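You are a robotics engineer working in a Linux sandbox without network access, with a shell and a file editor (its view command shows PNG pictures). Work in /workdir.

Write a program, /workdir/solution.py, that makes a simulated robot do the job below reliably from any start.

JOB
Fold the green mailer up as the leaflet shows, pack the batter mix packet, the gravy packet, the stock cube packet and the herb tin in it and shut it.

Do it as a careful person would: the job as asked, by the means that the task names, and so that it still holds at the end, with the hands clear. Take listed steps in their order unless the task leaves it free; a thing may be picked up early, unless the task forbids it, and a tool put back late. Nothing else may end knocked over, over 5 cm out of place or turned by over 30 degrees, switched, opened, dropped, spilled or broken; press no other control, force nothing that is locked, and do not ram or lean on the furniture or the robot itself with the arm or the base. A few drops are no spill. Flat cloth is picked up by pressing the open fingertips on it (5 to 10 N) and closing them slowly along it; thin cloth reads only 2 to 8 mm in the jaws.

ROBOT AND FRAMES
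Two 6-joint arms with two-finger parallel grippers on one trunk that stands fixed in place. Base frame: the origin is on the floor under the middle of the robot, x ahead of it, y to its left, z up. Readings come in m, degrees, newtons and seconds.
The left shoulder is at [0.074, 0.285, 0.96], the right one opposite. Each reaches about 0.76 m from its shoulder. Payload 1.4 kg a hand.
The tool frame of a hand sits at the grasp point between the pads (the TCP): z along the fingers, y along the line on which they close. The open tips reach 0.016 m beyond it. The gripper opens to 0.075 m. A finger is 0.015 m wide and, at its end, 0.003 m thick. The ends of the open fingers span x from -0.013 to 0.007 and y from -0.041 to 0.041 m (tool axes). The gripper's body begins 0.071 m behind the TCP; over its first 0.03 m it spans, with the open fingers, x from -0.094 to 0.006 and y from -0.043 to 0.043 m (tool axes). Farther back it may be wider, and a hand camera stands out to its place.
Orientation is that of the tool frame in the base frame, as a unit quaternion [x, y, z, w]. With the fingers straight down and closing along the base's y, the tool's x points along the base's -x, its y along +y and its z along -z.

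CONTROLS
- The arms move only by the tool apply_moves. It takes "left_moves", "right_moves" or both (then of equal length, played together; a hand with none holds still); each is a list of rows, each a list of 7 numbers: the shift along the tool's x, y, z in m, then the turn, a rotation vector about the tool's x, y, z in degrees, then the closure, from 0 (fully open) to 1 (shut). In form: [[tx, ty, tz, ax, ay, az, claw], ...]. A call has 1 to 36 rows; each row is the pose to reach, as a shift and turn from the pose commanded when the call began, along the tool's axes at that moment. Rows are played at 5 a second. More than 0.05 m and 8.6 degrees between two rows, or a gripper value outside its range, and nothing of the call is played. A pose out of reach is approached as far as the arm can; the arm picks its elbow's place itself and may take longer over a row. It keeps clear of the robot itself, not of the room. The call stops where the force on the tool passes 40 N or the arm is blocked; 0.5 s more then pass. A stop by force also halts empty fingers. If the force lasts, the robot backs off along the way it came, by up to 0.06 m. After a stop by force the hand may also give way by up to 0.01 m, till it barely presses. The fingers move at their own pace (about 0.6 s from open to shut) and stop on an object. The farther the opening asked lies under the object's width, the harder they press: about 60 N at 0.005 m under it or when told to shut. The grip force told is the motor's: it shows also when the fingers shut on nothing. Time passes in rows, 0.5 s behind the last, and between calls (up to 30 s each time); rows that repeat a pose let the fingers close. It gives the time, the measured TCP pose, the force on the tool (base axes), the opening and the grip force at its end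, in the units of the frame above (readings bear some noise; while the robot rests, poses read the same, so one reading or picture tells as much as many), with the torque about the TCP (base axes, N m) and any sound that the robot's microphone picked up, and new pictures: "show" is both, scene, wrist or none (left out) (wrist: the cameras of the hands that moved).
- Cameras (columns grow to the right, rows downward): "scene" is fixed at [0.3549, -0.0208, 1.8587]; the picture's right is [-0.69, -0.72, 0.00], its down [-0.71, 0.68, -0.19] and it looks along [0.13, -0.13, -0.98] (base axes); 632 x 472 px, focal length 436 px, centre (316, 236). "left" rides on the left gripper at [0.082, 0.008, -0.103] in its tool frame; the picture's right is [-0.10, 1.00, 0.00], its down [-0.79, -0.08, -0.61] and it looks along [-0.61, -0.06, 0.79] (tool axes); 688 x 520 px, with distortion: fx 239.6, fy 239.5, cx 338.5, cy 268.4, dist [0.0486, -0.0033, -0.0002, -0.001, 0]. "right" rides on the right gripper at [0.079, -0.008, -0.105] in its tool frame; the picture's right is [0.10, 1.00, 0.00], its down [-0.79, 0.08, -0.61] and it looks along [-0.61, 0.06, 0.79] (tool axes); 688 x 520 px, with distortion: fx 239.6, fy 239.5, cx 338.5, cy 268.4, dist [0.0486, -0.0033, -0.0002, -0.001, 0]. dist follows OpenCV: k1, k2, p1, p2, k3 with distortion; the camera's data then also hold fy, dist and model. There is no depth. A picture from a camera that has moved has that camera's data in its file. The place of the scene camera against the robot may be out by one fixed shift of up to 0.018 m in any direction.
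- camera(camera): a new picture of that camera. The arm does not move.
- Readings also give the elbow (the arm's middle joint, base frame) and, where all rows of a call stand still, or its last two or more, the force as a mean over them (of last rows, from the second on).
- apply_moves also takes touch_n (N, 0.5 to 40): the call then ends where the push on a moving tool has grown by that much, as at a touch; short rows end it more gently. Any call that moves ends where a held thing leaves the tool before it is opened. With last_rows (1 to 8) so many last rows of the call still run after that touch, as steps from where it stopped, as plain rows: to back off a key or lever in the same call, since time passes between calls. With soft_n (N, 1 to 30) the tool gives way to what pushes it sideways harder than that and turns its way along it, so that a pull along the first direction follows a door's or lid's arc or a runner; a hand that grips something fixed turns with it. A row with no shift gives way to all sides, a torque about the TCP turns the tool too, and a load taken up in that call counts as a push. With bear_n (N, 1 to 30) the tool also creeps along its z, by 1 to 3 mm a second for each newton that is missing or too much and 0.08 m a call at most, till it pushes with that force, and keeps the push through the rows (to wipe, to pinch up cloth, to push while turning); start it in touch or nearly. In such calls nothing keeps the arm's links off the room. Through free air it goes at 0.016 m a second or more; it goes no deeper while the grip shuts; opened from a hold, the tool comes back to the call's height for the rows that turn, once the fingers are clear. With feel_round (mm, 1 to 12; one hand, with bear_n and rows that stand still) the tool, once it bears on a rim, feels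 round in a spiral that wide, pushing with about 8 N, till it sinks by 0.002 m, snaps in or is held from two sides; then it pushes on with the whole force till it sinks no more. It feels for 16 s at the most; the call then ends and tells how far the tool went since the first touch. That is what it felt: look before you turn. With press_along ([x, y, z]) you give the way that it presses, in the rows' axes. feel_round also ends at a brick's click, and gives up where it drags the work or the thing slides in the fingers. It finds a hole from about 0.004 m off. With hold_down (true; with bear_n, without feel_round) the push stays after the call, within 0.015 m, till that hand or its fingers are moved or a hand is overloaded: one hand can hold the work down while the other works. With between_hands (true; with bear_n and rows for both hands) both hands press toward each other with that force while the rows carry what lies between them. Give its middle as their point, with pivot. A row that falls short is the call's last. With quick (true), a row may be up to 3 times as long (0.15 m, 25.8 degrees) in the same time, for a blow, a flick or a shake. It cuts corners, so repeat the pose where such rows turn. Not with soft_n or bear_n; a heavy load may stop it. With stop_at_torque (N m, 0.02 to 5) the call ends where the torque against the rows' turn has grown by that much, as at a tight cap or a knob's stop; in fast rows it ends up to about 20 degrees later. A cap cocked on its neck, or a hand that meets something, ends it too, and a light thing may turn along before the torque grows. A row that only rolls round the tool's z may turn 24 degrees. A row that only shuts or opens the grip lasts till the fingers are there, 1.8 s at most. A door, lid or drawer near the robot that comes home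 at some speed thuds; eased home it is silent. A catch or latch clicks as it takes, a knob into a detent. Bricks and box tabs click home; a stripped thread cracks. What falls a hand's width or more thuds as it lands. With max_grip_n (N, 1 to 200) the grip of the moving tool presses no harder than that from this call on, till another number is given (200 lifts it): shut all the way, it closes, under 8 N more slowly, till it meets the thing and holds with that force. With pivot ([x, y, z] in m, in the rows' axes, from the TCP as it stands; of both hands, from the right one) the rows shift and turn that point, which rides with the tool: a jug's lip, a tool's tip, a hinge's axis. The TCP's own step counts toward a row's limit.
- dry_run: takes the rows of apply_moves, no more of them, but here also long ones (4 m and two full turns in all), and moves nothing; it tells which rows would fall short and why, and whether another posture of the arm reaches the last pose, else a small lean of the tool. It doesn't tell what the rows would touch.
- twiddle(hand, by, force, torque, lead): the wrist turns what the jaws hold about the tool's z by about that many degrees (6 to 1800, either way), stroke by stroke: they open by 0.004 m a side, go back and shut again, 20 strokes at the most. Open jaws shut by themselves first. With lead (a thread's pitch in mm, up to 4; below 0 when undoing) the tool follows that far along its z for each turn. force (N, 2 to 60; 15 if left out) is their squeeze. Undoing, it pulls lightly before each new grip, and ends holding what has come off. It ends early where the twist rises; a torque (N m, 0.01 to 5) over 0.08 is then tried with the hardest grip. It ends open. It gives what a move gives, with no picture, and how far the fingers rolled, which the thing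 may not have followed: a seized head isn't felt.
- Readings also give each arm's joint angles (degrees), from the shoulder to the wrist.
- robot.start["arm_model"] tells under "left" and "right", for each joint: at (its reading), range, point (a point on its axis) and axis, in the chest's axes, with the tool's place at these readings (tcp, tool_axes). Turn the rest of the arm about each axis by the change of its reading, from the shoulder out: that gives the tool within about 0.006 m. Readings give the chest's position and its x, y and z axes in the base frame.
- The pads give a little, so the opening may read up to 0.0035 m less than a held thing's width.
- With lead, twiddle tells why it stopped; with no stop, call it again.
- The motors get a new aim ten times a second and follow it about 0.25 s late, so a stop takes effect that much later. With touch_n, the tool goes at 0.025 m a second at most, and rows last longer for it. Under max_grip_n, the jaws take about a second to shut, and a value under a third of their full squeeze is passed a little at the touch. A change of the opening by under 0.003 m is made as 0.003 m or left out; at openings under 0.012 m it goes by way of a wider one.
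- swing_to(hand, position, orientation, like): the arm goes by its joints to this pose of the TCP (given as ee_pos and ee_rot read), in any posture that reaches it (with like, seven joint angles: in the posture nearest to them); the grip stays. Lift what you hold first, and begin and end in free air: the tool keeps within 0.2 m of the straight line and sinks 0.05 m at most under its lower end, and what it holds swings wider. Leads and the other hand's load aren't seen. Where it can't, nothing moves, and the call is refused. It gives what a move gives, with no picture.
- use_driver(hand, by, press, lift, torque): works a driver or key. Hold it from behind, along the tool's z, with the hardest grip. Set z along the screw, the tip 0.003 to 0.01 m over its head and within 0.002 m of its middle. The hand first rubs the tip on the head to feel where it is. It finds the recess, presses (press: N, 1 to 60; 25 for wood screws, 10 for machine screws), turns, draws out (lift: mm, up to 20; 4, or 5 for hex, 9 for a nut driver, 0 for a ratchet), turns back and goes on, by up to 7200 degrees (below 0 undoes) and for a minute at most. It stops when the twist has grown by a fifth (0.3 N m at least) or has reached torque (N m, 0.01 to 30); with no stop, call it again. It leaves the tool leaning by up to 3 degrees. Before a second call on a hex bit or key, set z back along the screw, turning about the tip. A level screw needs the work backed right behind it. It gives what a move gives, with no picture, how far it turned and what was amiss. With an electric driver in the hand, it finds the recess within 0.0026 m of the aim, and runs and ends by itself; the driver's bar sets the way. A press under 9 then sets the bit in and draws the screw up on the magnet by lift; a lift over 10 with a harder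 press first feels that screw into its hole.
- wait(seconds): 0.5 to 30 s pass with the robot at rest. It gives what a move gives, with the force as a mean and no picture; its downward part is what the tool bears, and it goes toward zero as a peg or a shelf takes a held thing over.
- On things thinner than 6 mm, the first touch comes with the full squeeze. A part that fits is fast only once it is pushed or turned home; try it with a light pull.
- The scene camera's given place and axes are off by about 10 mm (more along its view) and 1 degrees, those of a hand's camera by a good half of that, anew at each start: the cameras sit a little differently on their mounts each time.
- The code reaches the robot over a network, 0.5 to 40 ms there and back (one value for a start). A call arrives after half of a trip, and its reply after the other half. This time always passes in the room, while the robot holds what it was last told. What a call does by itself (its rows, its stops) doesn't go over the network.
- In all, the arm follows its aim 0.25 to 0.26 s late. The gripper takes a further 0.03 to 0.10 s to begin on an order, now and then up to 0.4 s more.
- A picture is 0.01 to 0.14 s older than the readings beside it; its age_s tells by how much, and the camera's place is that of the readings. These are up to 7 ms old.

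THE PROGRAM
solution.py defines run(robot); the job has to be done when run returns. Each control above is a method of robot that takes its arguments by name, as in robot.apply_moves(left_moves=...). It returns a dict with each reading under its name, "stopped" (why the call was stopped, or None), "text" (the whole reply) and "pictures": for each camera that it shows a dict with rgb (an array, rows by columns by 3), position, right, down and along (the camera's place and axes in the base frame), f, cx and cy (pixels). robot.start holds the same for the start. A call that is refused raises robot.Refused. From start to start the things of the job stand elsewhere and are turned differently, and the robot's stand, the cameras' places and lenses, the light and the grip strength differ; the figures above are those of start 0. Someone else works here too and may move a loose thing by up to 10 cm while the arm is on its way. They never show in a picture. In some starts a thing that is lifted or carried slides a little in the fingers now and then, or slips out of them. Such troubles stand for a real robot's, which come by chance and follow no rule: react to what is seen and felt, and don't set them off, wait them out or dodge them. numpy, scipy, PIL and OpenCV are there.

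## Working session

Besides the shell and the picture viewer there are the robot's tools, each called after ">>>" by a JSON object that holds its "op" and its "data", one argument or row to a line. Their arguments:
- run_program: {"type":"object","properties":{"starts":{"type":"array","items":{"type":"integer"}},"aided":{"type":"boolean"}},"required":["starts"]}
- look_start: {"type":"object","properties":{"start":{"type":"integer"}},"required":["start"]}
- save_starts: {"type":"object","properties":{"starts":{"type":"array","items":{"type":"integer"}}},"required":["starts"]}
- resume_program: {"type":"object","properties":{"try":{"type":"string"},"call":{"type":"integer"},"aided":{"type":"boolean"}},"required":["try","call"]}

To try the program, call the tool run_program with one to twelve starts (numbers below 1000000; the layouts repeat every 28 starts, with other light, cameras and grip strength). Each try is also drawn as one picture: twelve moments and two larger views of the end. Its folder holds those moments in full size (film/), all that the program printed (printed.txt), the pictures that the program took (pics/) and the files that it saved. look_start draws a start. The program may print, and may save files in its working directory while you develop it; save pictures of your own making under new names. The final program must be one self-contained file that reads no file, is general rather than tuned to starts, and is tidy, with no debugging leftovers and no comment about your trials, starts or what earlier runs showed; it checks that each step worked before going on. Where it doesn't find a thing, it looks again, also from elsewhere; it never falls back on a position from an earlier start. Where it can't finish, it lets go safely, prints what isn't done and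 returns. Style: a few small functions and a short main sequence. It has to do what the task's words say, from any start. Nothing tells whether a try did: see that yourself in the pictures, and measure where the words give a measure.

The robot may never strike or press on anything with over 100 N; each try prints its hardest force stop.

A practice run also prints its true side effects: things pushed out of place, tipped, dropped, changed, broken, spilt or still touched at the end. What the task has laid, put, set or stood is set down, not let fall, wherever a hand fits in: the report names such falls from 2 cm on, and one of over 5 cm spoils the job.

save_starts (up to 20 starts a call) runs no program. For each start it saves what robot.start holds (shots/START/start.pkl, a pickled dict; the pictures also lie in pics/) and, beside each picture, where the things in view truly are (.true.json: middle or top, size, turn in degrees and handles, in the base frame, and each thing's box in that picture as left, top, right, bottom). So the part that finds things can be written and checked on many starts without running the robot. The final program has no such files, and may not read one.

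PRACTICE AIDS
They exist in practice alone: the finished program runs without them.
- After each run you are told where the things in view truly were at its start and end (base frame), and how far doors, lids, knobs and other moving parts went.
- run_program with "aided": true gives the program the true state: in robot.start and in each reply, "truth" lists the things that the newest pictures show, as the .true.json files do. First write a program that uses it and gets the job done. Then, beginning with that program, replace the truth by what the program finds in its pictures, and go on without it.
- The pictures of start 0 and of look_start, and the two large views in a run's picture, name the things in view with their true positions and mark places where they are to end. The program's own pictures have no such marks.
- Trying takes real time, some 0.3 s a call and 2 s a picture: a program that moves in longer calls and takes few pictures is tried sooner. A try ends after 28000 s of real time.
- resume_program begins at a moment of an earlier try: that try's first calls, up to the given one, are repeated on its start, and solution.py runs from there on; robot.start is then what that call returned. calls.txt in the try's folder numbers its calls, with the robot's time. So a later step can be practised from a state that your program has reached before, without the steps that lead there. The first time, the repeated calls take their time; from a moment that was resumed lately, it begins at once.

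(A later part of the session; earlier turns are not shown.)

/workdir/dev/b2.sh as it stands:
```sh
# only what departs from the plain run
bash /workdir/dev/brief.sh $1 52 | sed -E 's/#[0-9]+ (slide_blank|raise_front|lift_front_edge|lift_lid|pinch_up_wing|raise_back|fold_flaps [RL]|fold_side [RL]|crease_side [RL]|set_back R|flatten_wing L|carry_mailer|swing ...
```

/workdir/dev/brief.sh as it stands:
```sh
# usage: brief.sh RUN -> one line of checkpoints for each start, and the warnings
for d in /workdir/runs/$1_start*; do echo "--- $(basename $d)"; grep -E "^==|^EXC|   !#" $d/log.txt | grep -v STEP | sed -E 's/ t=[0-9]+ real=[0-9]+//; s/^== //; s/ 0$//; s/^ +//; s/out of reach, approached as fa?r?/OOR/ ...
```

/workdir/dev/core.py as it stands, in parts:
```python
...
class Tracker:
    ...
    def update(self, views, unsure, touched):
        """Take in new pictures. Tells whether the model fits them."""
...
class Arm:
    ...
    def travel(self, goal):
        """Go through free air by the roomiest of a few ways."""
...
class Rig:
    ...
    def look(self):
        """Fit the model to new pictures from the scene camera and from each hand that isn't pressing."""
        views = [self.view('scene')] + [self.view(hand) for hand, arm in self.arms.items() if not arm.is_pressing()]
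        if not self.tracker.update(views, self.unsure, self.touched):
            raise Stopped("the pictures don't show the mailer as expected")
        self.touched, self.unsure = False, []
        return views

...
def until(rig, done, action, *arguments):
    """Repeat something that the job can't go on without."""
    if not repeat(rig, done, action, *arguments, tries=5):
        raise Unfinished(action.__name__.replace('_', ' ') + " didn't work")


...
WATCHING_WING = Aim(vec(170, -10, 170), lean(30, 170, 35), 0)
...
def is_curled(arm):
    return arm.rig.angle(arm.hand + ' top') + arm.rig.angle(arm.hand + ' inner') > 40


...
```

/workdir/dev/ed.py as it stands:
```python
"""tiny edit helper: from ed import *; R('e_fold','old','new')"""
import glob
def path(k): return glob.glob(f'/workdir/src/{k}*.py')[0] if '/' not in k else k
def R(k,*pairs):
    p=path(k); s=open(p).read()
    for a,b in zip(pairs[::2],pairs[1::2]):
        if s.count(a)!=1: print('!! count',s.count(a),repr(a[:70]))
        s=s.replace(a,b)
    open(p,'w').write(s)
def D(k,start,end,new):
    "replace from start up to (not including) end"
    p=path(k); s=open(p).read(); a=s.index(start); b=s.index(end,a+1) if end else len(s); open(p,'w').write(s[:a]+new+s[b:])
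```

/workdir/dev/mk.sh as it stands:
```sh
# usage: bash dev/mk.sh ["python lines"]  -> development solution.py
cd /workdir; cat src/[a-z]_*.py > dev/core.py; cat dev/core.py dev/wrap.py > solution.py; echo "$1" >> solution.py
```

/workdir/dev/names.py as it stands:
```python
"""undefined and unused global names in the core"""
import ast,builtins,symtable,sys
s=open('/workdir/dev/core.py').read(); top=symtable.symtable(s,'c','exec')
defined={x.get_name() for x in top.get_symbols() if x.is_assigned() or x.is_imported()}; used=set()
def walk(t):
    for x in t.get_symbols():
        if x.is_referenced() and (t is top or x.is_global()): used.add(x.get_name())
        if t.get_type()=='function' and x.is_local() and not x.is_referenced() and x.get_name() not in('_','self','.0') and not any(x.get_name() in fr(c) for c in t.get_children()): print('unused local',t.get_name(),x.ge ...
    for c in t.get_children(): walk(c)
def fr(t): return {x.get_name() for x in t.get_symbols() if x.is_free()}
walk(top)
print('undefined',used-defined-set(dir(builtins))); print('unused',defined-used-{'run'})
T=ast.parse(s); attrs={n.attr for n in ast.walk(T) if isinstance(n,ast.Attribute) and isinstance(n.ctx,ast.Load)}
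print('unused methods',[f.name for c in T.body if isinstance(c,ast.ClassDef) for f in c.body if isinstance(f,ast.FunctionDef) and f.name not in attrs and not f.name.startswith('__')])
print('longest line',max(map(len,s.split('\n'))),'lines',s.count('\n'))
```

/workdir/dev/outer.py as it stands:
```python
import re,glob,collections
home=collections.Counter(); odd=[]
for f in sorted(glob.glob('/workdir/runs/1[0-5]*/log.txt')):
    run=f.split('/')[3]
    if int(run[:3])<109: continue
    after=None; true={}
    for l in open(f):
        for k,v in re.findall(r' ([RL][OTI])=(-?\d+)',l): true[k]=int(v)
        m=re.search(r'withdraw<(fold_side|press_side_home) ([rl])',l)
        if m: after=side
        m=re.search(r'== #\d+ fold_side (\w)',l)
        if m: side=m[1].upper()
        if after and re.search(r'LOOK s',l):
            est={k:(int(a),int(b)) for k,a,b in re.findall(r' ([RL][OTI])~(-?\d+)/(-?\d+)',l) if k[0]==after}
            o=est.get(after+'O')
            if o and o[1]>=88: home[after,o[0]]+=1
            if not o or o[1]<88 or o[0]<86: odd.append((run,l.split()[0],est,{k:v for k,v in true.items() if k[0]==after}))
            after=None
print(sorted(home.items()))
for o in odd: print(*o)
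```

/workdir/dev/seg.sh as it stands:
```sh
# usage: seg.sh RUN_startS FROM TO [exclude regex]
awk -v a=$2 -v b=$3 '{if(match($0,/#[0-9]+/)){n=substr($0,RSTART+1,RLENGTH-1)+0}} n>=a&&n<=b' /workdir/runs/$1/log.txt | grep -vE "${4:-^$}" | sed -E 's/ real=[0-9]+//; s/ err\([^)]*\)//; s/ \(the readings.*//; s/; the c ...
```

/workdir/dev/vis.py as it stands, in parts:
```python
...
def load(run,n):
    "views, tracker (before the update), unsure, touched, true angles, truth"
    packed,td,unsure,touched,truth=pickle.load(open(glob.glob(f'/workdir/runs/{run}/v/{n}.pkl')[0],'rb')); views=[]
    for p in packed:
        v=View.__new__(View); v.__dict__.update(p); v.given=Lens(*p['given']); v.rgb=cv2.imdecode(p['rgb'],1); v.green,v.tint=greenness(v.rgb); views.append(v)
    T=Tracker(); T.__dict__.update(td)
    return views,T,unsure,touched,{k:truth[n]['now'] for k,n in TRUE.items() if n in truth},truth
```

```bash
cd /workdir; cat src/[a-z]_*.py > solution.py; bash dev/b2.sh 152; python3 dev/outer.py | grep -v "^1[1-4]" | cut -c1-300
```

```text
--- 152_start1121	.#36 slide_blank 1|....#75 pinch_up_wing 1|.......cc!#443 R hand OOR row 1 (row 1: the arm can't take th|.#463 flatten_wing|.cc..........#963 END|
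--- 152_start1125	.#36 slide_blank 1|..........cc.#434 flatten_wing|.cc............!#964 stop (left hand): the held|#994 END|
--- 152_start1126	.#42 slide_blank 1|....#77 pinch_up_wing 1|......cc!#438 R hand OOR row 1 (row 1: the arm can't take th|.#458 flatten_wing|.cc....!#681 stop (right hand): the hel|!#682 stop (right hand): the hel|#691 pack_item batte 1|......!#964 stop (left hand): the held|#993 END|
--- 152_start1127	.#49 slide_blank 1|..........cc.#429 flatten_wing|.cc.............#1021 END|
--- 152_start1128	...........cc.#408 flatten_wing|.cc..........#904 END|
--- 152_start1129	...........cc.#397 flatten_wing|.cc..........#918 END|
--- 152_start1130	...........cc.#397 flatten_wing|.cc..............#1030 END|
--- 152_start1132	...........cc.#424 flatten_wing|.cc.........#791 pack_item herb  1|......!#1044 stop (left hand): the he|#1074 END|
--- 152_start1141	.....G7|G6|G6|G5|G5|...G7|G7|...cc.#409 flatten_wing|.cc..........!#886 stop (left hand): the held|#917 END|
--- 152_start1145	.#44 slide_blank 1|...........cc.#451 flatten_wing|.cc....!#647 stop (right hand): the hel|#656 pack_item stock 1|.........#1043 END|
--- 152_start190	.#49 slide_blank 1|....!#114 R hand OOR row 1 (row 1: the arm can't take th|.......cc.#458 flatten_wing|.cc..........!#935 stop (left hand): the held|#966 END|
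--- 152_start217	.....G7|......#382 fold_side R 1|cc.#420 flatten_wing|.cc..........#924 END|
[(('L', 88), 6), (('L', 89), 6), (('L', 90), 7), (('L', 92), 3), (('R', 85), 1), (('R', 88), 3), (('R', 89), 23), (('R', 90), 1), (('R', 92), 1)]
150_start205 #383 {'RO': (46, 49)} {'RO': 49, 'RT': 17, 'RI': 4}
150_start205 #440 {'RO': (46, 50)} {'RO': 50, 'RT': 28, 'RI': 3}
152_start217 #382 {'RO': (40, 49)} {'RO': 49, 'RT': 19, 'RI': 3}
```

```bash
cd /workdir; bash dev/seg.sh 152_start217 335 400 'travel<|bear_down|grip_front' | cut -c1-130; cat dev/vis.py | head -30
```

```text
#336 crease_side r(226 -33 8) e(5 2 0) F(2 -2 2) g0 M+(-4 0 0 t21) 
#337 crease_side r(222 -36 20) e(2 -1 -5) F(2 0 -1) g0 l(-48 -82 40) e(-3 -7 -2) F(0 0 14) g2 M+(-2 -8 1 t0) RO=11 RT=6 RI=6 
#344 crease_side r(134 -6 108) e(1 4 0) F(0 -1 -1) g30 RO=80 
#345 crease_side r(251 -29 126) e(1 1 -4) F(0 0 -1) g0 RO=39 RT=1 RI=1 
#348 LOOK sr 0.77 at(373 171 -88) RO~36/39
== #348 set_back right 0 t=485
#350 LOOK r 0.81 d(-1 -2 1)
#352 set_back r(121 119 119) e(0 -1 0) F(2 -4 0) g0 
#356 set_back r(121 87 128) e(0 0 0) F(-1 3 0) g0 
#357 set_back r(202 104 142) e(1 5 0) F(0 3 1) g0 B=89 
#360 LOOK sr 0.72 at(375 171 -89) B~89/89
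#362 LOOK r 0.78 d(-1 -2 1)
#363 roll_side r(199 -39 77) e(4 -5 -1) F(1 0 0) g74 
#369 roll_side r(129 -12 62) e(11 -6 -2) F(5 -1 6) g74 F=91 RT=9 RI=9 
#375 roll_side r(79 8 74) e(-23 19 45) F(5 -2 26) g47 M+(-4 1 1 t0) RFe=95 RBe=96 RO=90 RT=0 RI=-4 
#376 squeeze_side r(87 11 73) e(-16 21 45) F(3 -1 15) g33 RBe=94 RT=5 RI=3 
#377 withdraw<fold_side r(87 11 73) e(-16 21 45) F(2 -1 15) g33 RFe=93 
#379 withdraw<fold_side r(150 -6 103) e(-3 4 0) F(-1 0 1) g75 RFe=90 RBe=91 RO=49 RT=19 
#382 LOOK sr 0.66 at(373 175 -87) RO~40/49
== #382 fold_side right 1 t=526
#384 LOOK r 0.81 d(0 0 1)
#385 roll_side r(231 -37 88) e(2 -5 -1) F(-1 1 0) g75 
#392 roll_side r(129 -12 57) e(11 -6 -7) F(8 -4 4) g74 RFe=92 RO=90 RT=45 RI=7 
#398 roll_side r(101 -8 34) e(-2 3 5) F(0 -1 2) g48 RFe=90 RT=98 RI=46 
#399 squeeze_side r(95 -8 31) e(-8 2 3) F(2 -1 0) g34 RI=52 
#400 grip r(99 -8 32) e(-4 2 4) F(5 -2 4) g22 RT=90 RI=72
import sys,pickle,json,time,glob,os; sys.path.insert(0,'/workdir/dev')
from core import *
from PIL import Image
np.set_printoptions(precision=2,suppress=True,linewidth=220)
TRUE={'front':'front wall','back':'back wall','lid':'lid','tuck':'tuck flap'}
for h in SIDE: TRUE.update({f'{h} front ear':f'{h} front ear',f'{h} back ear':f'{h} back ear',f'{h} wing':f'{h} lid wing',f'{h} outer':f'{h} outer wall',f'{h} top':f'{h} wall top',f'{h} inner':f'{h} inner wall'})
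AB={'front':'F','back':'B','lid':'Lid','tuck':'Tk'}
for h in SIDE: AB.update({f'{h} {n}':h[0].upper()+a for n,a in(('front ear','Fe'),('back ear','Be'),('wing','W'),('outer','O'),('top','T'),('inner','I'))})
def overlay(T,v):
    im=np.ascontiguousarray(v.rgb.copy()); lens=T.lens(v)[0]; E=v.edges(lens,T.shape(),T.balls(v)); st,S=v.edge_strength(lens,E,2)
    for u,o,s in zip(v.pixels(lens,E.points),E.open,S.max(axis=1,initial=0)):
        cv2.circle(im,(int(u[0]*16),int(u[1]*16)),18,((255,255,0) if o else (0,255,255)) if s>.035 else (255,0,255),-1,cv2.LINE_AA,4)
    return im if v.camera=='scene' else im[::-1,::-1]
def sheet(ims,name,cols=2,sc=1):
    ims=[cv2.resize(np.ascontiguousarray(i),None,fx=sc,fy=sc,interpolation=cv2.INTER_AREA) for i in ims]
    h,w=max(i.shape[0] for i in ims),max(i.shape[1] for i in ims); W=np.zeros((h*((len(ims)+cols-1)//cols),w*cols,3),np.uint8)
    for k,i in enumerate(ims): W[h*(k//cols):h*(k//cols)+i.shape[0],w*(k%cols):w*(k%cols)+i.shape[1]]=i
    Image.fromarray(W).save(f'/workdir/view/{name}.png')
def tip_in_box(T,h,q):
    P=posture(h,q+T.joint_errors(h,q)); o,yaw=T.frame(); return rz(-yaw)@(P.tcp+P.rot@FINGERTIP-o)
def load(run,n):
    "views, tracker (before the update), unsure, touched, true angles, truth"
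    packed,td,unsure,touched,truth=pickle.load(open(glob.glob(f'/workdir/runs/{run}/v/{n}.pkl')[0],'rb')); views=[]
    for p in packed:
        v=View.__new__(View); v.__dict__.update(p); v.given=Lens(*p['given']); v.rgb=cv2.imdecode(p['rgb'],1); v.green,v.tint=greenness(v.rgb); views.append(v)
    T=Tracker(); T.__dict__.update(td)
    return views,T,unsure,touched,{k:truth[n]['now'] for k,n in TRUE.items() if n in truth},truth
```

```bash
cd /workdir; nproc; cat > dev/curl.py <<'EOF'
from vis import *
from multiprocessing import Pool
def one(a):
    d,n=a
    raw=pickle.load(open(f'{d}/v/{n}.pkl','rb'))
    un=[u for u in raw[2] if 'outer' in u]
    if not un: return
    views,T,unsure,touched,A,truth=load(os.path.basename(d),n)
    h=un[0].split()[0]; names=[h+' outer',h+' top',h+' inner']
    rec=[]
    orig=T.agreement
    def ag(views,crease,folds):
        s=orig(views,crease,folds)
        if 'outer' in crease: rec.append((s,folds,[round(T[k][0]) for k in names]))
        return s
    T.agreement=ag
    T.update(views,unsure,touched)
    s,folds,first=rec[-1]
    def best(top,inner):
        ks=[k for k,f in enumerate(folds) if f and f[names[1]]==top and f[names[2]]==inner]; k=max(ks,key=lambda k:s[k]); return f'{folds[k][names[0]]}:{s[k]-s[0]:.0f}'
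    est=[round(T[k][0]) for k in names]; true=[round(A.get(k,999)) for k in names]
    return os.path.basename(d),n,h[0],first,est,true,[best(*c) for c in((0,0),(26,0),(55,3),(55,50),(80,99))]
if __name__=='__main__':
    jobs=[(d,int(os.path.basename(p)[:-4])) for g in sys.argv[1:] for d in sorted(glob.glob('/workdir/runs/'+g)) for p in sorted(glob.glob(d+'/v/*.pkl'))]
    with Pool(min(os.cpu_count(),8)) as P: R=[r for r in P.map(one,jobs,20) if r]
    pickle.dump(R,open('/workdir/dev/curl.pkl','wb')); print(len(R))
    for r in R:
        if any(t!=999 and abs(e-t)>(8,15,15)[i] for i,(e,t) in enumerate(zip(r[4],r[5]))) or 10<r[5][1]<70: print(*r)
EOF
cd dev; time OMP_NUM_THREADS=1 timeout 500 python3 curl.py '15[02]_*' '14[014]_*' 2>&1 | tail -40 | cut -c1-170
```

```text
2
152_start1145 489 l [37, 1, 1] [37, 1, 1] [78, 1, 1] ['40:1', '24:-2', '0:-13', '8:-70', '90:-131']
152_start190 496 l [38, 2, 2] [38, 2, 2] [79, 1, 1] ['40:-1', '24:-5', '0:-12', '4:-52', '90:-128']
152_start217 348 r [41, 1, 1] [36, 54, 49] [39, 1, 1] ['68:3', '40:-1', '40:9', '40:11', '90:-36']
152_start217 382 r [43, 54, 50] [40, 47, -3] [49, 19, 3] ['60:-19', '48:-1', '44:5', '44:0', '90:-69']
152_start217 458 l [38, 1, 1] [38, 1, 1] [78, 1, 1] ['40:0', '24:-5', '0:-22', '12:-82', '90:-170']
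140_start145 434 r [39, 1, 1] [39, 1, 1] [79, 1, 1] ['40:-1', '32:0', '32:-1', '32:2', '90:-65']
140_start145 526 l [40, 1, 1] [40, 1, 1] [79, 1, 1] ['40:-0', '24:-10', '0:-29', '16:-81', '90:-162']
140_start152 453 l [36, 2, 1] [36, 2, 1] [78, 1, 1] ['40:0', '24:-1', '0:-21', '8:-74', '90:-142']
140_start157 436 l [38, 2, 2] [38, 2, 2] [79, 1, 1] ['40:1', '24:-8', '12:-32', '12:-52', '90:-86']
140_start158 432 l [38, 1, 1] [38, 1, 1] [77, 1, 1] ['40:-0', '24:-6', '0:-38', '0:-75', '90:-124']
140_start160 463 l [35, 2, 2] [35, 2, 2] [78, 1, 1] ['36:-1', '24:-2', '0:-26', '12:-84', '90:-143']
140_start166 431 l [39, 0, 0] [39, 0, 0] [79, 1, 1] ['40:0', '24:-5', '0:-16', '4:-73', '90:-144']
140_start171 424 l [35, 3, 3] [35, 3, 3] [78, 1, 1] ['40:2', '24:-0', '0:-17', '0:-46', '90:-109']
140_start175 369 r [39, 1, 1] [39, 1, 1] [79, 1, 1] ['40:-1', '32:-3', '32:-32', '32:-42', '90:-106']
140_start175 461 l [38, 1, 1] [38, 1, 1] [79, 1, 1] ['40:-0', '24:-10', '0:-27', '12:-69', '90:-136']
140_start177 431 l [36, 2, 2] [36, 2, 2] [79, 1, 1] ['40:-2', '24:-4', '0:-22', '4:-78', '90:-154']
140_start178 462 l [37, 2, 2] [37, 2, 2] [78, 1, 1] ['40:-0', '24:-5', '0:-16', '4:-70', '90:-138']
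140_start180 473 l [37, 2, 2] [37, 2, 2] [78, 1, 1] ['40:-1', '24:-5', '0:-20', '8:-75', '90:-145']
140_start181 439 l [37, 2, 2] [37, 2, 2] [78, 1, 1] ['40:-1', '24:-2', '0:-15', '12:-77', '90:-155']
141_start145 488 l [39, 0, 0] [39, 0, 0] [78, 1, 1] ['40:1', '24:-5', '0:-32', '24:-84', '90:-162']
141_start156 456 l [37, 1, 1] [37, 1, 1] [76, 1, 1] ['40:-1', '24:-6', '0:-24', '4:-77', '90:-152']
141_start159 439 l [37, 2, 2] [37, 2, 2] [80, 1, 1] ['40:0', '24:-4', '0:-15', '8:-75', '90:-140']
141_start160 457 l [35, 3, 3] [35, 3, 3] [78, 1, 1] ['40:1', '24:1', '0:-20', '4:-81', '90:-144']
141_start161 435 l [37, 2, 2] [37, 2, 2] [79, 1, 1] ['40:0', '24:-2', '0:-25', '4:-77', '90:-165']
141_start162 455 l [34, 4, 5] [34, 4, 5] [78, 1, 1] ['40:-17', '32:-26', '28:-61', '28:-69', '90:-117']
141_start163 477 l [38, 1, 0] [38, 1, 0] [78, 1, 1] ['40:0', '24:-9', '0:-31', '8:-68', '90:-142']
141_start164 342 r [39, 0, 1] [34, 22, -1] [38, 1, 1] ['40:0', '32:3', '32:-1', '32:0', '90:-72']
141_start164 443 l [39, 0, 0] [39, 0, 0] [79, 1, 1] ['40:0', '24:-4', '0:-19', '8:-80', '90:-155']
141_start165 481 l [38, 1, 1] [38, 1, 1] [79, 1, 1] ['40:0', '24:-6', '0:-14', '16:-64', '90:-132']
141_start167 447 l [39, 0, 0] [39, 0, 0] [78, 1, 1] ['40:0', '24:-8', '12:-29', '8:-55', '90:-127']
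141_start169 541 l [35, 2, 2] [35, 2, 2] [77, 1, 1] ['36:-1', '24:-2', '0:-24', '0:-76', '90:-151']
141_start177 458 l [36, 3, 3] [36, 3, 3] [78, 1, 1] ['40:-1', '24:-4', '0:-22', '8:-81', '90:-155']
144_start184 475 l [38, 2, 2] [38, 2, 2] [78, 1, 1] ['40:1', '28:-5', '0:-18', '8:-82', '90:-151']
144_start201 471 l [37, 1, 1] [37, 1, 1] [78, 1, 1] ['40:-1', '24:-7', '0:-17', '0:-73', '90:-146']
144_start204 342 r [35, 6, 5] [35, 6, 5] [80, 1, 1] ['40:-19', '36:-19', '36:-63', '36:-44', '90:-116']
144_start204 435 l [37, 2, 2] [37, 2, 2] [79, 1, 1] ['40:2', '24:0', '0:-13', '16:-75', '90:-140']
144_start205 356 r [38, 1, 2] [30, 53, 50] [38, 1, 1] ['40:-3', '32:-2', '32:-6', '32:11', '90:-31']
144_start205 390 r [46, 55, 50] [46, 55, 50] [49, 18, 1] ['56:-14', '44:-2', '48:-5', '48:-1', '90:-19']
144_start205 447 r [46, 54, 50] [46, 54, 50] [50, 30, 1] ['48:-20', '48:-11', '48:-4', '48:-1', '90:-20']
144_start205 530 l [36, 2, 2] [36, 2, 2] [78, 1, 1] ['40:-2', '24:-11', '0:-41', '4:-61', '90:-121']
real	1m30.963s
user	2m44.450s
sys	0m4.412s
```

```bash
cd /workdir; ITEMS=1 bash dev/seg.sh 152_start1132 765 800 'LOOK' | cut -c1-150; echo; ITEMS=1 bash dev/seg.sh 152_start1126 674 692 'LOOK' | cut -c1-150; ls runs/152_start217/st | sort -n | paste -sd' '; ls runs/150_start205/st | sort -n | paste -sd' '
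```

```text
#767 FIND r herb  0.37/0.54
#768 FIND s herb  0.82/0.82 at(268 243 23 11)
#770 FIND r herb  0.16/0.23
#772 FIND r herb  0.87/0.86 at(281 246 23 11)
#774 FIND r herb  0.87/0.92 at(282 248 23 11)
#777 lower r(296 251 41) e(-1 6 4) F(0 -1 1) g57 herb (524 -69 14 105 0) 
#782 lower r(284 248 9) e(2 1 5) F(3 -5 5) g57 
#783 shut_at r(283 249 10) e(1 1 -1) F(3 -2 5) g57 
#784 grip r(279 246 10) e(-3 -1 -1) F(0 -2 0) g0
== #791 pack_item herb  1 t=1074
#793 FIND r herb  0.68/0.73 at(309 146 23 11)
#794 FIND s herb  0.84/0.76 at(291 159 23 11)
== #794 carry_mailer 0 t=1077
#799 grip_front l(-40 -66 41) e(0 1 -1) F(0 0 0) g38 
#800 grip l(-41 -65 41) e(-1 2 -1) F(1 1 4) g2

#678 lower r(246 -105 3) e(-1 0 -1) F(0 0 3) g66 
#679 shut_at r(246 -104 3) e(-1 0 -2) F(1 0 2) g66 
#680 grip r(246 -105 3) e(-1 0 -2) F(0 0 0) g47
   !#681 stopped stopped in row 5 (right hand): the held thing left the tool
   !#682 stopped stopped in row 1 (right hand): the held thing left the tool
#683 pick_up r(247 -108 58) e(1 -3 -2) F(1 0 -1) g0 batte(288 -183 15 42 0) 
PACK #691 batte False true(253 -105 14 y-48 t0)
== #691 pack_item batte 1 t=960
18.pkl 44.pkl 158.pkl 219.pkl 271.pkl 321.pkl 348.pkl 382.pkl 420.pkl 437.pkl 500.pkl 511.pkl 516.pkl 584.pkl 622.pkl 662.pkl 716.pkl 742.pkl 791.pkl 839.pkl 924.pkl
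18.pkl 43.pkl 157.pkl 218.pkl 270.pkl 322.pkl 349.pkl 383.pkl 440.pkl 486.pkl 503.pkl 566.pkl 580.pkl 583.pkl 652.pkl 683.pkl 722.pkl 769.pkl 817.pkl 843.pkl 892.pkl 941.pkl 1013.pkl 1060.pkl
```

```bash
cd /workdir; cat > dev/e153.py <<'EOF'
from ed import *
R('e','''def roll_side(rig, arm):
''','''def look_down_on_right_side(rig):
    """From its usual post the right hand sees the raised side edge-on, so that a straight one may seem curled."""
    rig.right.travel(WATCHING_WING)
    rig.unsure.append('right outer')
    rig.look()


def roll_side(rig, arm):
''',
'''    until(rig, is_creased, crease_side, arm)
''','''    until(rig, is_creased, crease_side, arm)
    if arm is rig.right and is_curled(arm):
        look_down_on_right_side(rig)
''')
EOF
cd dev; python3 e153.py; cd ..; bash dev/mk.sh "RESUME='/workdir/runs/152_start217/st/348.pkl'; STOP='flatten_wing|fold_side left'"
```

```text
(no output)
```

>>> {"op": "resume_program", "data": {
  "try": "152_start217",
  "call": 348,
  "aided": true
}}

```text
start 217: the program ran to its end; ended at 561 s after 57 calls; force stops 0; side effects: none; picture: runs/153_start217/film.png
truly, at the start (base frame, m): green mailer middle [0.414, 0.092, 0.741], turned -101.0 degrees; batter mix packet middle [0.533, -0.244, 0.755], turned -33.0 degrees; green mailer inside top [0.418, 0.091, 0.743], turned -101.0 degrees; gravy packet middle [0.489, -0.304, 0.754], turned -38.0 degrees; stock cube packet middle [0.445, -0.363, 0.753], turned -34.0 degrees; herb tin middle [0.401, -0.423, 0.754], turned -39.0 degrees; green mailer right front ear middle [0.291, -0.021, 0.741], turned to -0.0 degrees (shut 90.0, open 0.0); green mailer right outer wall middle [0.386, -0.046, 0.741], turned to 0.0 degrees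 (shut 90.0, open 0.0); green mailer right wall top middle [0.378, -0.081, 0.741], turned to 0.0 degrees (shut 90.0, open 0.0); green mailer front wall middle [0.317, 0.112, 0.741], turned to 0.0 degrees (shut 90.0, open 0.0); green mailer right inner wall middle [0.371, -0.116, 0.741], turned to 0.0 degrees (shut 90.0, open 0.0); green mailer right back ear middle [0.483, -0.06, 0.741], turned to 0.0 degrees (shut 90.0, open 0.0); green mailer back wall middle [0.511, 0.072, 0.741], turned to -0.0 degrees (shut 90.0, open 0.0); green mailer left front ear middle [0.345, 0.243, 0.741], turned to -0.0 degrees (shut 90.0, open 0.0); green mailer left outer wall middle [0.442, 0.23, 0.741], turned to 0.0 degrees (shut 90.0, open 0.0); green mailer right lid wing middle [0.583, -0.067, 0.741], turned to 0.0 degrees (shut 90.0, open 0.0)
truly, at the end (base frame, m): green mailer middle [0.369, 0.179, 0.741], turned -86.0 degrees; batter mix packet middle [0.533, -0.244, 0.755], turned -33.0 degrees; green mailer inside top [0.373, 0.18, 0.743], turned -86.0 degrees; gravy packet middle [0.489, -0.304, 0.754], turned -38.0 degrees; stock cube packet middle [0.445, -0.363, 0.753], turned -34.0 degrees; herb tin middle [0.401, -0.423, 0.754], turned -39.0 degrees; green mailer left lid wing middle [0.421, 0.303, 0.873], turned to 21.5 degrees (shut 90.0, open 0.0); green mailer right lid wing middle [0.446, 0.063, 0.873], turned to 0.6 degrees (shut 90.0, open 0.0); green mailer right wall top middle [0.376, 0.074, 0.807], turned to 80.6 degrees (shut 90.0, open 0.0); green mailer right outer wall middle [0.376, 0.071, 0.774], turned to 89.6 degrees (shut 90.0, open 0.0); green mailer left front ear middle [0.325, 0.281, 0.773], turned to 90.3 degrees (shut 90.0, open 0.0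); green mailer right inner wall middle [0.375, 0.078, 0.776], turned to 98.7 degrees (shut 90.0, open 0.0); green mailer left back ear middle [0.398, 0.287, 0.773], turned to 89.9 degrees (shut 90.0, open 0.0); green mailer left wall top middle [0.356, 0.356, 0.742], turned to -0.0 degrees (shut 90.0, open 0.0); green mailer right back ear middle [0.413, 0.077, 0.773], turned to 89.6 degrees (shut 90.0, open 0.0); green mailer left inner wall middle [0.354, 0.391, 0.742], turned to 0.0 degrees (shut 90.0, open 0.0)
truly, parts that move: green mailer right front ear turns from 90 (shut) to 0 (open) degrees: -0 at the start, -57.6 to 157 on the way, 89.6 at the end; green mailer right outer wall turns from 90 (shut) to 0 (open) degrees: 0 at the start, 0 to 90.4 on the way, 89.6 at the end; green mailer right wall top turns from 90 (shut) to 0 (open) degrees: 0 at the start, -0.7 to 93.9 on the way, 80.6 at the end; green mailer front wall turns from 90 (shut) to 0 (open) degrees: 0 at the start, 0 to 155.1 on the way, 89.7 at the end; green mailer right inner wall turns from 90 (shut) to 0 (open) degrees: 0 at the start, -0.6 to 100.7 on the way, 98.7 at the end; green mailer right back ear turns from 90 (shut) to 0 (open) degrees: 0 at the start, -48.6 to 159.6 on the way, 89.6 at the end; green mailer back wall turns from 90 (shut) to 0 (open) degrees: -0 at the start, -0 to 154.1 on the way, 88.8 at the end; green mailer left front ear turns from 90 (shut) to 0 (open) degrees: -0 at the start, -58.4 to 156.9 on the way, 90.3 at the end
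== #405 fold_side left 0 t=561 real=878
```

```bash
cd /workdir; ls runs | tail -2; bash dev/seg.sh $(ls runs | tail -1) 0 2000 'bear_down|grip_front' | cut -c1-130
```

```text
152_start217
153_start217
== #348 fold_side right 0 t=485
#351 LOOK sr 0.82 at(373 171 -88) RO~38/39
== #351 set_back right 0 t=490
#353 LOOK r 0.95 d(-1 -1 1)
#355 set_back r(122 120 117) e(1 0 -3) F(2 -3 -1) g0 
#359 set_back r(122 87 128) e(1 1 0) F(-1 1 0) g0 
#360 set_back r(200 103 143) e(-1 5 1) F(-1 3 0) g0 B=89 
#363 LOOK sr 0.85 at(374 171 -88) B~89/89
#365 LOOK r 0.95 d(0 -2 1)
#366 roll_side r(254 -37 50) e(1 -2 0) F(0 1 2) g0 
#375 roll_side r(136 -14 103) e(2 -5 -4) F(2 -1 -1) g30 RO=83 RT=3 
#383 roll_side r(104 -8 26) e(2 3 -3) F(0 -1 0) g46 RO=89 RT=89 RI=65 
#384 squeeze_side r(96 -8 31) e(-7 2 3) F(1 -2 1) g32 RT=94 RI=59 
#385 grip r(99 -8 31) e(-4 2 3) F(4 0 5) g23 RI=68
   !#386 heard click, click
#386 squeeze_side r(107 -9 31) e(4 1 1) F(8 -2 1) g14 RT=80 RI=101 
#387 grip r(106 -10 31) e(3 0 1) F(2 -1 1) g20
#389 squeeze_side r(102 -8 37) e(-1 2 1) F(-1 2 0) g20 
#390 grip r(106 -8 36) e(3 2 0) F(0 1 1) g9
#393 withdraw<fold_side r(101 -5 111) e(-2 5 0) F(0 0 -1) g38 RI=99 
#396 LOOK sr 0.84 at(373 170 -89) RO~83/90
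#405 LOOK slr 0.77 at(374 170 -88)
== #405 fold_side left 0 t=561
```

```bash
cd /workdir && cp -r src src_154; python3 dev/names.py | tail -4; cat src/[a-z]_*.py > solution.py && python3 -c "import ast;ast.parse(open('solution.py').read());print('ok')" && grep -nE "truth|open\(|pickle" solution.py | head; wc -l solution.py; cp solution.py sol_154.py; diff sol_151.py sol_154.py | head -150
```

```text
undefined set()
unused {'bound', 'name'}
unused methods []
longest line 132 lines 2049
ok
2049 solution.py
1529a1530,1540
> def is_doubled(arm):
>     return sum(map(arm.rig.angle, side_folded(arm.hand, 0, 0, 0))) > 220
> 
> 
> def look_down_on_right_side(rig):
>     """From its usual post the right hand sees the raised side edge-on, so that a straight one may seem curled."""
>     rig.right.travel(WATCHING_WING)
>     rig.unsure.append('right outer')
>     rig.look()
> 
> 
1581c1592
<     if rig.angle(arm.hand + ' outer') > 82:
---
>     if is_doubled(arm):
1587a1599,1600
>     if arm is rig.right and is_curled(arm):
>         look_down_on_right_side(rig)
1598,1601d1610
< def side_is_home(rig, hand):
<     return rig.angle(hand + ' outer') > 82 and rig.clicks[hand] >= 2
< 
< 
1602a1612
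>     """A side is home when it stays doubled and both its tabs have clicked."""
1605c1615
<         until(rig, lambda: side_is_home(rig, arm.hand), fold_side, arm)
---
>         until(rig, lambda: is_doubled(arm) and rig.clicks[arm.hand] >= 2, fold_side, arm)
2000c2010
<     for item in [*sorted(ITEMS, key=remoteness), *ITEMS]:
---
>     for item in [*sorted((item for item in ITEMS if item not in rig.set_in), key=remoteness), *ITEMS]:
2020a2031,2042
> def succeeds(rig, *steps):
>     """Take steps, and let go of everything if one of them fails."""
>     try:
>         for step in steps:
>             step(rig)
>     except (Unfinished, Stopped, rig.robot.Refused) as trouble:
>         print('Letting go:', trouble)
>         let_go(rig)
>         return False
>     return True
> 
> 
2024,2028c2046,2047
<         try:
<             step(rig)
<         except (Unfinished, Stopped, robot.Refused) as trouble:
<             print(f'Gave up ({trouble}). Not done:', '; '.join(name for name, _ in STEPS[number:]))
<             let_go(rig)
---
>         if not succeeds(rig, step) and not succeeds(rig, look_it_over, step):
>             print('Not done:', '; '.join(name for name, _ in STEPS[number:]))
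```

>>> {"op": "run_program", "data": {
  "starts": [218,219,220,221,222,223,224,225,226,227,228,229],
  "aided": false
}}

```text
start 218: the program ran to its end; ended at 1267 s after 942 calls; force stops 0; side effects: none; picture: runs/154_start218/film.png
truly, at the start (base frame, m): green mailer middle [0.424, 0.2, 0.741], turned -27.0 degrees; batter mix packet middle [0.523, -0.161, 0.755], turned 16.0 degrees; green mailer inside top [0.426, 0.203, 0.743], turned -27.0 degrees; gravy packet middle [0.54, -0.233, 0.754], turned 11.0 degrees; stock cube packet middle [0.557, -0.305, 0.753], turned 15.0 degrees; herb tin middle [0.574, -0.377, 0.754], turned 10.0 degrees; green mailer left front ear middle [0.259, 0.173, 0.741], turned to -0.0 degrees (shut 90.0, open 0.0); green mailer front wall middle [0.379, 0.111, 0.741], turned to 0.0 degrees (shut 90.0, open 0.0); green mailer left outer wall middle [0.298, 0.263, 0.741], turned to -0.0 degrees (shut 90.0, open 0.0); green mailer left wall top middle [0.266, 0.279, 0.741], turned to -0.0 degrees (shut 90.0, open 0.0); green mailer right front ear middle [0.5, 0.052, 0.741], turned to -0.0 degrees (shut 90.0, open 0.0); green mailer left inner wall middle [0.234, 0.295, 0.741], turned to -0.0 degrees (shut 90.0, open 0.0); pot stand frame middle [0.555, -0.665, 0.749], turned -90.0 degrees; green mailer right outer wall middle [0.55, 0.136, 0.741], turned to 0.0 degrees (shut 90.0, open 0.0); green mailer left back ear middle [0.347, 0.348, 0.741], turned to 0.0 degrees (shut 90.0, open 0.0); green mailer back wall middle [0.469, 0.288, 0.741], turned to -0.0 degrees (shut 90.0, open 0.0)
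truly, at the end (base frame, m): green mailer middle [0.38, 0.191, 0.741], turned -87.0 degrees; green mailer left wall top middle [0.374, 0.296, 0.807], turned to 85.2 degrees (shut 90.0, open 0.0); green mailer left outer wall middle [0.374, 0.299, 0.774], turned to 89.6 degrees (shut 90.0, open 0.0); green mailer left lid wing middle [0.374, 0.288, 0.78], turned to 89.1 degrees (shut 90.0, open 0.0); green mailer left inner wall middle [0.374, 0.292, 0.775], turned to 94.1 degrees (shut 90.0, open 0.0); green mailer right wall top middle [0.385, 0.086, 0.807], turned to 90.3 degrees (shut 90.0, open 0.0); green mailer right outer wall middle [0.385, 0.083, 0.774], turned to 89.6 degrees (shut 90.0, open 0.0); green mailer right inner wall middle [0.385, 0.09, 0.774], turned to 89.1 degrees (shut 90.0, open 0.0); green mailer right lid wing middle [0.384, 0.095, 0.78], turned to 92.5 degrees (shut 90.0, open 0.0); green mailer lid middle [0.38, 0.191, 0.804], turned to 90.9 degrees (shut 90.0, open 0.0); green mailer front wall middle [0.313, 0.188, 0.774], turned to 89.2 degrees (shut 90.0, open 0.0); green mailer tuck flap middle [0.316, 0.188, 0.773], turned to 88.8 degrees (shut 90.0, open 0.0); green mailer back wall middle [0.445, 0.194, 0.774], turned to 91.2 degrees (shut 90.0, open 0.0); small steel tray middle [0.548, -0.266, 0.746], turned 13.0 degrees
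truly, parts that move: green mailer left front ear turns from 90 (shut) to 0 (open) degrees: -0 at the start, -48.1 to 153.7 on the way, 89.6 at the end; green mailer front wall turns from 90 (shut) to 0 (open) degrees: 0 at the start, 0 to 152.2 on the way, 89.2 at the end; green mailer left outer wall turns from 90 (shut) to 0 (open) degrees: -0 at the start, -0 to 90.4 on the way, 89.6 at the end; green mailer left wall top turns from 90 (shut) to 0 (open) degrees: -0 at the start, -0 to 94.7 on the way, 85.2 at the end; green mailer right front ear turns from 90 (shut) to 0 (open) degrees: -0 at the start, -48.1 to 157.4 on the way, 89.6 at the end; green mailer left inner wall turns from 90 (shut) to 0 (open) degrees: -0 at the start, -0 to 94.8 on the way, 94.1 at the end; green mailer right outer wall turns from 90 (shut) to 0 (open) degrees: 0 at the start, 0 to 90.4 on the way, 89.6 at the end; green mailer left back ear turns from 90 (shut) to 0 (open) degrees: 0 at the start, -43.7 to 158.1 on the way, 89.6 at the end
The mailer is folded, packed and shut.

start 219: the program ran to its end; ended at 1316 s after 955 calls; force stops 0; side effects: none; picture: runs/154_start219/film.png
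truly, at the start (base frame, m): green mailer middle [0.483, 0.165, 0.741], turned -150.0 degrees; batter mix packet middle [0.577, -0.483, 0.755], turned -173.0 degrees; green mailer inside top [0.485, 0.162, 0.743], turned -150.0 degrees; gravy packet middle [0.572, -0.409, 0.754], turned -179.0 degrees; stock cube packet middle [0.568, -0.335, 0.753], turned -174.0 degrees; herb tin middle [0.563, -0.261, 0.754], turned -180.0 degrees; green mailer right inner wall middle [0.299, 0.06, 0.741], turned to 0.0 degrees (shut 90.0, open 0.0); green mailer right wall top middle [0.329, 0.077, 0.741], turned to 0.0 degrees (shut 90.0, open 0.0); green mailer right outer wall middle [0.36, 0.095, 0.741], turned to 0.0 degrees (shut 90.0, open 0.0); green mailer right front ear middle [0.317, 0.183, 0.741], turned to -0.0 degrees (shut 90.0, open 0.0); green mailer right back ear middle [0.414, 0.014, 0.741], turned to 0.0 degrees (shut 90.0, open 0.0); green mailer right lid wing middle [0.476, -0.067, 0.741], turned to 0.0 degrees (shut 90.0, open 0.0); green mailer front wall middle [0.433, 0.251, 0.741], turned to 0.0 degrees (shut 90.0, open 0.0); green mailer back wall middle [0.532, 0.079, 0.741], turned to -0.0 degrees (shut 90.0, open 0.0); green mailer lid middle [0.58, -0.005, 0.741], turned to 0.0 degrees (shut 90.0, open 0.0); small steel tray middle [0.57, -0.375, 0.746], turned -177.0 degrees
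truly, at the end (base frame, m): green mailer left wall top middle [0.379, 0.293, 0.807], turned to 84.4 degrees (shut 90.0, open 0.0); green mailer left outer wall middle [0.379, 0.297, 0.774], turned to 89.6 degrees (shut 90.0, open 0.0); green mailer left lid wing middle [0.379, 0.286, 0.78], turned to 89.1 degrees (shut 90.0, open 0.0); green mailer left inner wall middle [0.379, 0.29, 0.775], turned to 95.0 degrees (shut 90.0, open 0.0); green mailer right wall top middle [0.388, 0.083, 0.806], turned to 93.1 degrees (shut 90.0, open 0.0); green mailer right outer wall middle [0.388, 0.08, 0.774], turned to 89.6 degrees (shut 90.0, open 0.0); green mailer right lid wing middle [0.387, 0.092, 0.78], turned to 91.4 degrees (shut 90.0, open 0.0); green mailer right inner wall middle [0.388, 0.087, 0.774], turned to 86.3 degrees (shut 90.0, open 0.0); green mailer lid middle [0.384, 0.188, 0.804], turned to 90.9 degrees (shut 90.0, open 0.0); green mailer tuck flap middle [0.32, 0.186, 0.773], turned to 88.8 degrees (shut 90.0, open 0.0); green mailer front wall middle [0.317, 0.186, 0.774], turned to 89.2 degrees (shut 90.0, open 0.0); green mailer back wall middle [0.449, 0.191, 0.774], turned to 91.2 degrees (shut 90.0, open 0.0); small steel tray middle [0.57, -0.375, 0.746], turned -177.0 degrees
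truly, parts that move: green mailer right inner wall turns from 90 (shut) to 0 (open) degrees: 0 at the start, 0 to 98.3 on the way, 86.3 at the end; green mailer right wall top turns from 90 (shut) to 0 (open) degrees: 0 at the start, 0 to 98.3 on the way, 93.1 at the end; green mailer right outer wall turns from 90 (shut) to 0 (open) degrees: 0 at the start, 0 to 90.4 on the way, 89.6 at the end; green mailer right front ear turns from 90 (shut) to 0 (open) degrees: -0 at the start, -55.9 to 155.6 on the way, 89.6 at the end; green mailer right back ear turns from 90 (shut) to 0 (open) degrees: 0 at the start, -66 to 157.3 on the way, 90 at the end; green mailer right lid wing turns from 90 (shut) to 0 (open) degrees: 0 at the start, -0.1 to 158.2 on the way, 91.4 at the end; green mailer front wall turns from 90 (shut) to 0 (open) degrees: 0 at the start, 0 to 155.5 on the way, 89.2 at the end; green mailer back wall turns from 90 (shut) to 0 (open) degrees: -0 at the start, -0 to 159.3 on the way, 91.2 at the end
The mailer is folded, packed and shut.

start 220: the program ran to its end; ended at 1336 s after 990 calls; force stops 0; side effects: none; picture: runs/154_start220/film.png
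truly, at the start (base frame, m): green mailer middle [0.408, 0.207, 0.741], turned -109.0 degrees; batter mix packet middle [0.427, -0.161, 0.755], turned 16.0 degrees; green mailer inside top [0.411, 0.205, 0.743], turned -109.0 degrees; gravy packet middle [0.443, -0.233, 0.754], turned 11.0 degrees; stock cube packet middle [0.46, -0.305, 0.753], turned 15.0 degrees; herb tin middle [0.477, -0.377, 0.754], turned 10.0 degrees; green mailer right front ear middle [0.272, 0.111, 0.741], turned to -0.0 degrees (shut 90.0, open 0.0); green mailer right wall top middle [0.351, 0.039, 0.741], turned to 0.0 degrees (shut 90.0, open 0.0); green mailer right inner wall middle [0.339, 0.006, 0.741], turned to 0.0 degrees (shut 90.0, open 0.0); green mailer right outer wall middle [0.362, 0.073, 0.741], turned to 0.0 degrees (shut 90.0, open 0.0); green mailer right back ear middle [0.457, 0.048, 0.741], turned to 0.0 degrees (shut 90.0, open 0.0); green mailer front wall middle [0.314, 0.239, 0.741], turned to 0.0 degrees (shut 90.0, open 0.0); green mailer back wall middle [0.501, 0.175, 0.741], turned to -0.0 degrees (shut 90.0, open 0.0); green mailer right lid wing middle [0.556, 0.028, 0.741], turned to 0.0 degrees (shut 90.0, open 0.0); green mailer left front ear middle [0.358, 0.366, 0.741], turned to -0.0 degrees (shut 90.0, open 0.0); green mailer lid middle [0.594, 0.143, 0.741], turned to 0.0 degrees (shut 90.0, open 0.0)
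truly, at the end (base frame, m): green mailer left wall top middle [0.378, 0.284, 0.807], turned to 81.9 degrees (shut 90.0, open 0.0); green mailer left outer wall middle [0.379, 0.288, 0.774], turned to 89.6 degrees (shut 90.0, open 0.0); green mailer left lid wing middle [0.378, 0.276, 0.78], turned to 89.1 degrees (shut 90.0, open 0.0); green mailer left inner wall middle [0.378, 0.28, 0.775], turned to 97.4 degrees (shut 90.0, open 0.0); green mailer right wall top middle [0.373, 0.074, 0.807], turned to 83.1 degrees (shut 90.0, open 0.0); green mailer right outer wall middle [0.373, 0.071, 0.774], turned to 89.6 degrees (shut 90.0, open 0.0); green mailer right lid wing middle [0.373, 0.082, 0.78], turned to 89.1 degrees (shut 90.0, open 0.0); green mailer right inner wall middle [0.373, 0.078, 0.775], turned to 96.2 degrees (shut 90.0, open 0.0); green mailer lid middle [0.376, 0.179, 0.804], turned to 90.9 degrees (shut 90.0, open 0.0); green mailer front wall middle [0.309, 0.181, 0.774], turned to 89.2 degrees (shut 90.0, open 0.0); green mailer tuck flap middle [0.312, 0.181, 0.773], turned to 88.8 degrees (shut 90.0, open 0.0); green mailer back wall middle [0.442, 0.177, 0.774], turned to 91.2 degrees (shut 90.0, open 0.0); small steel tray middle [0.451, -0.266, 0.746], turned 13.0 degrees
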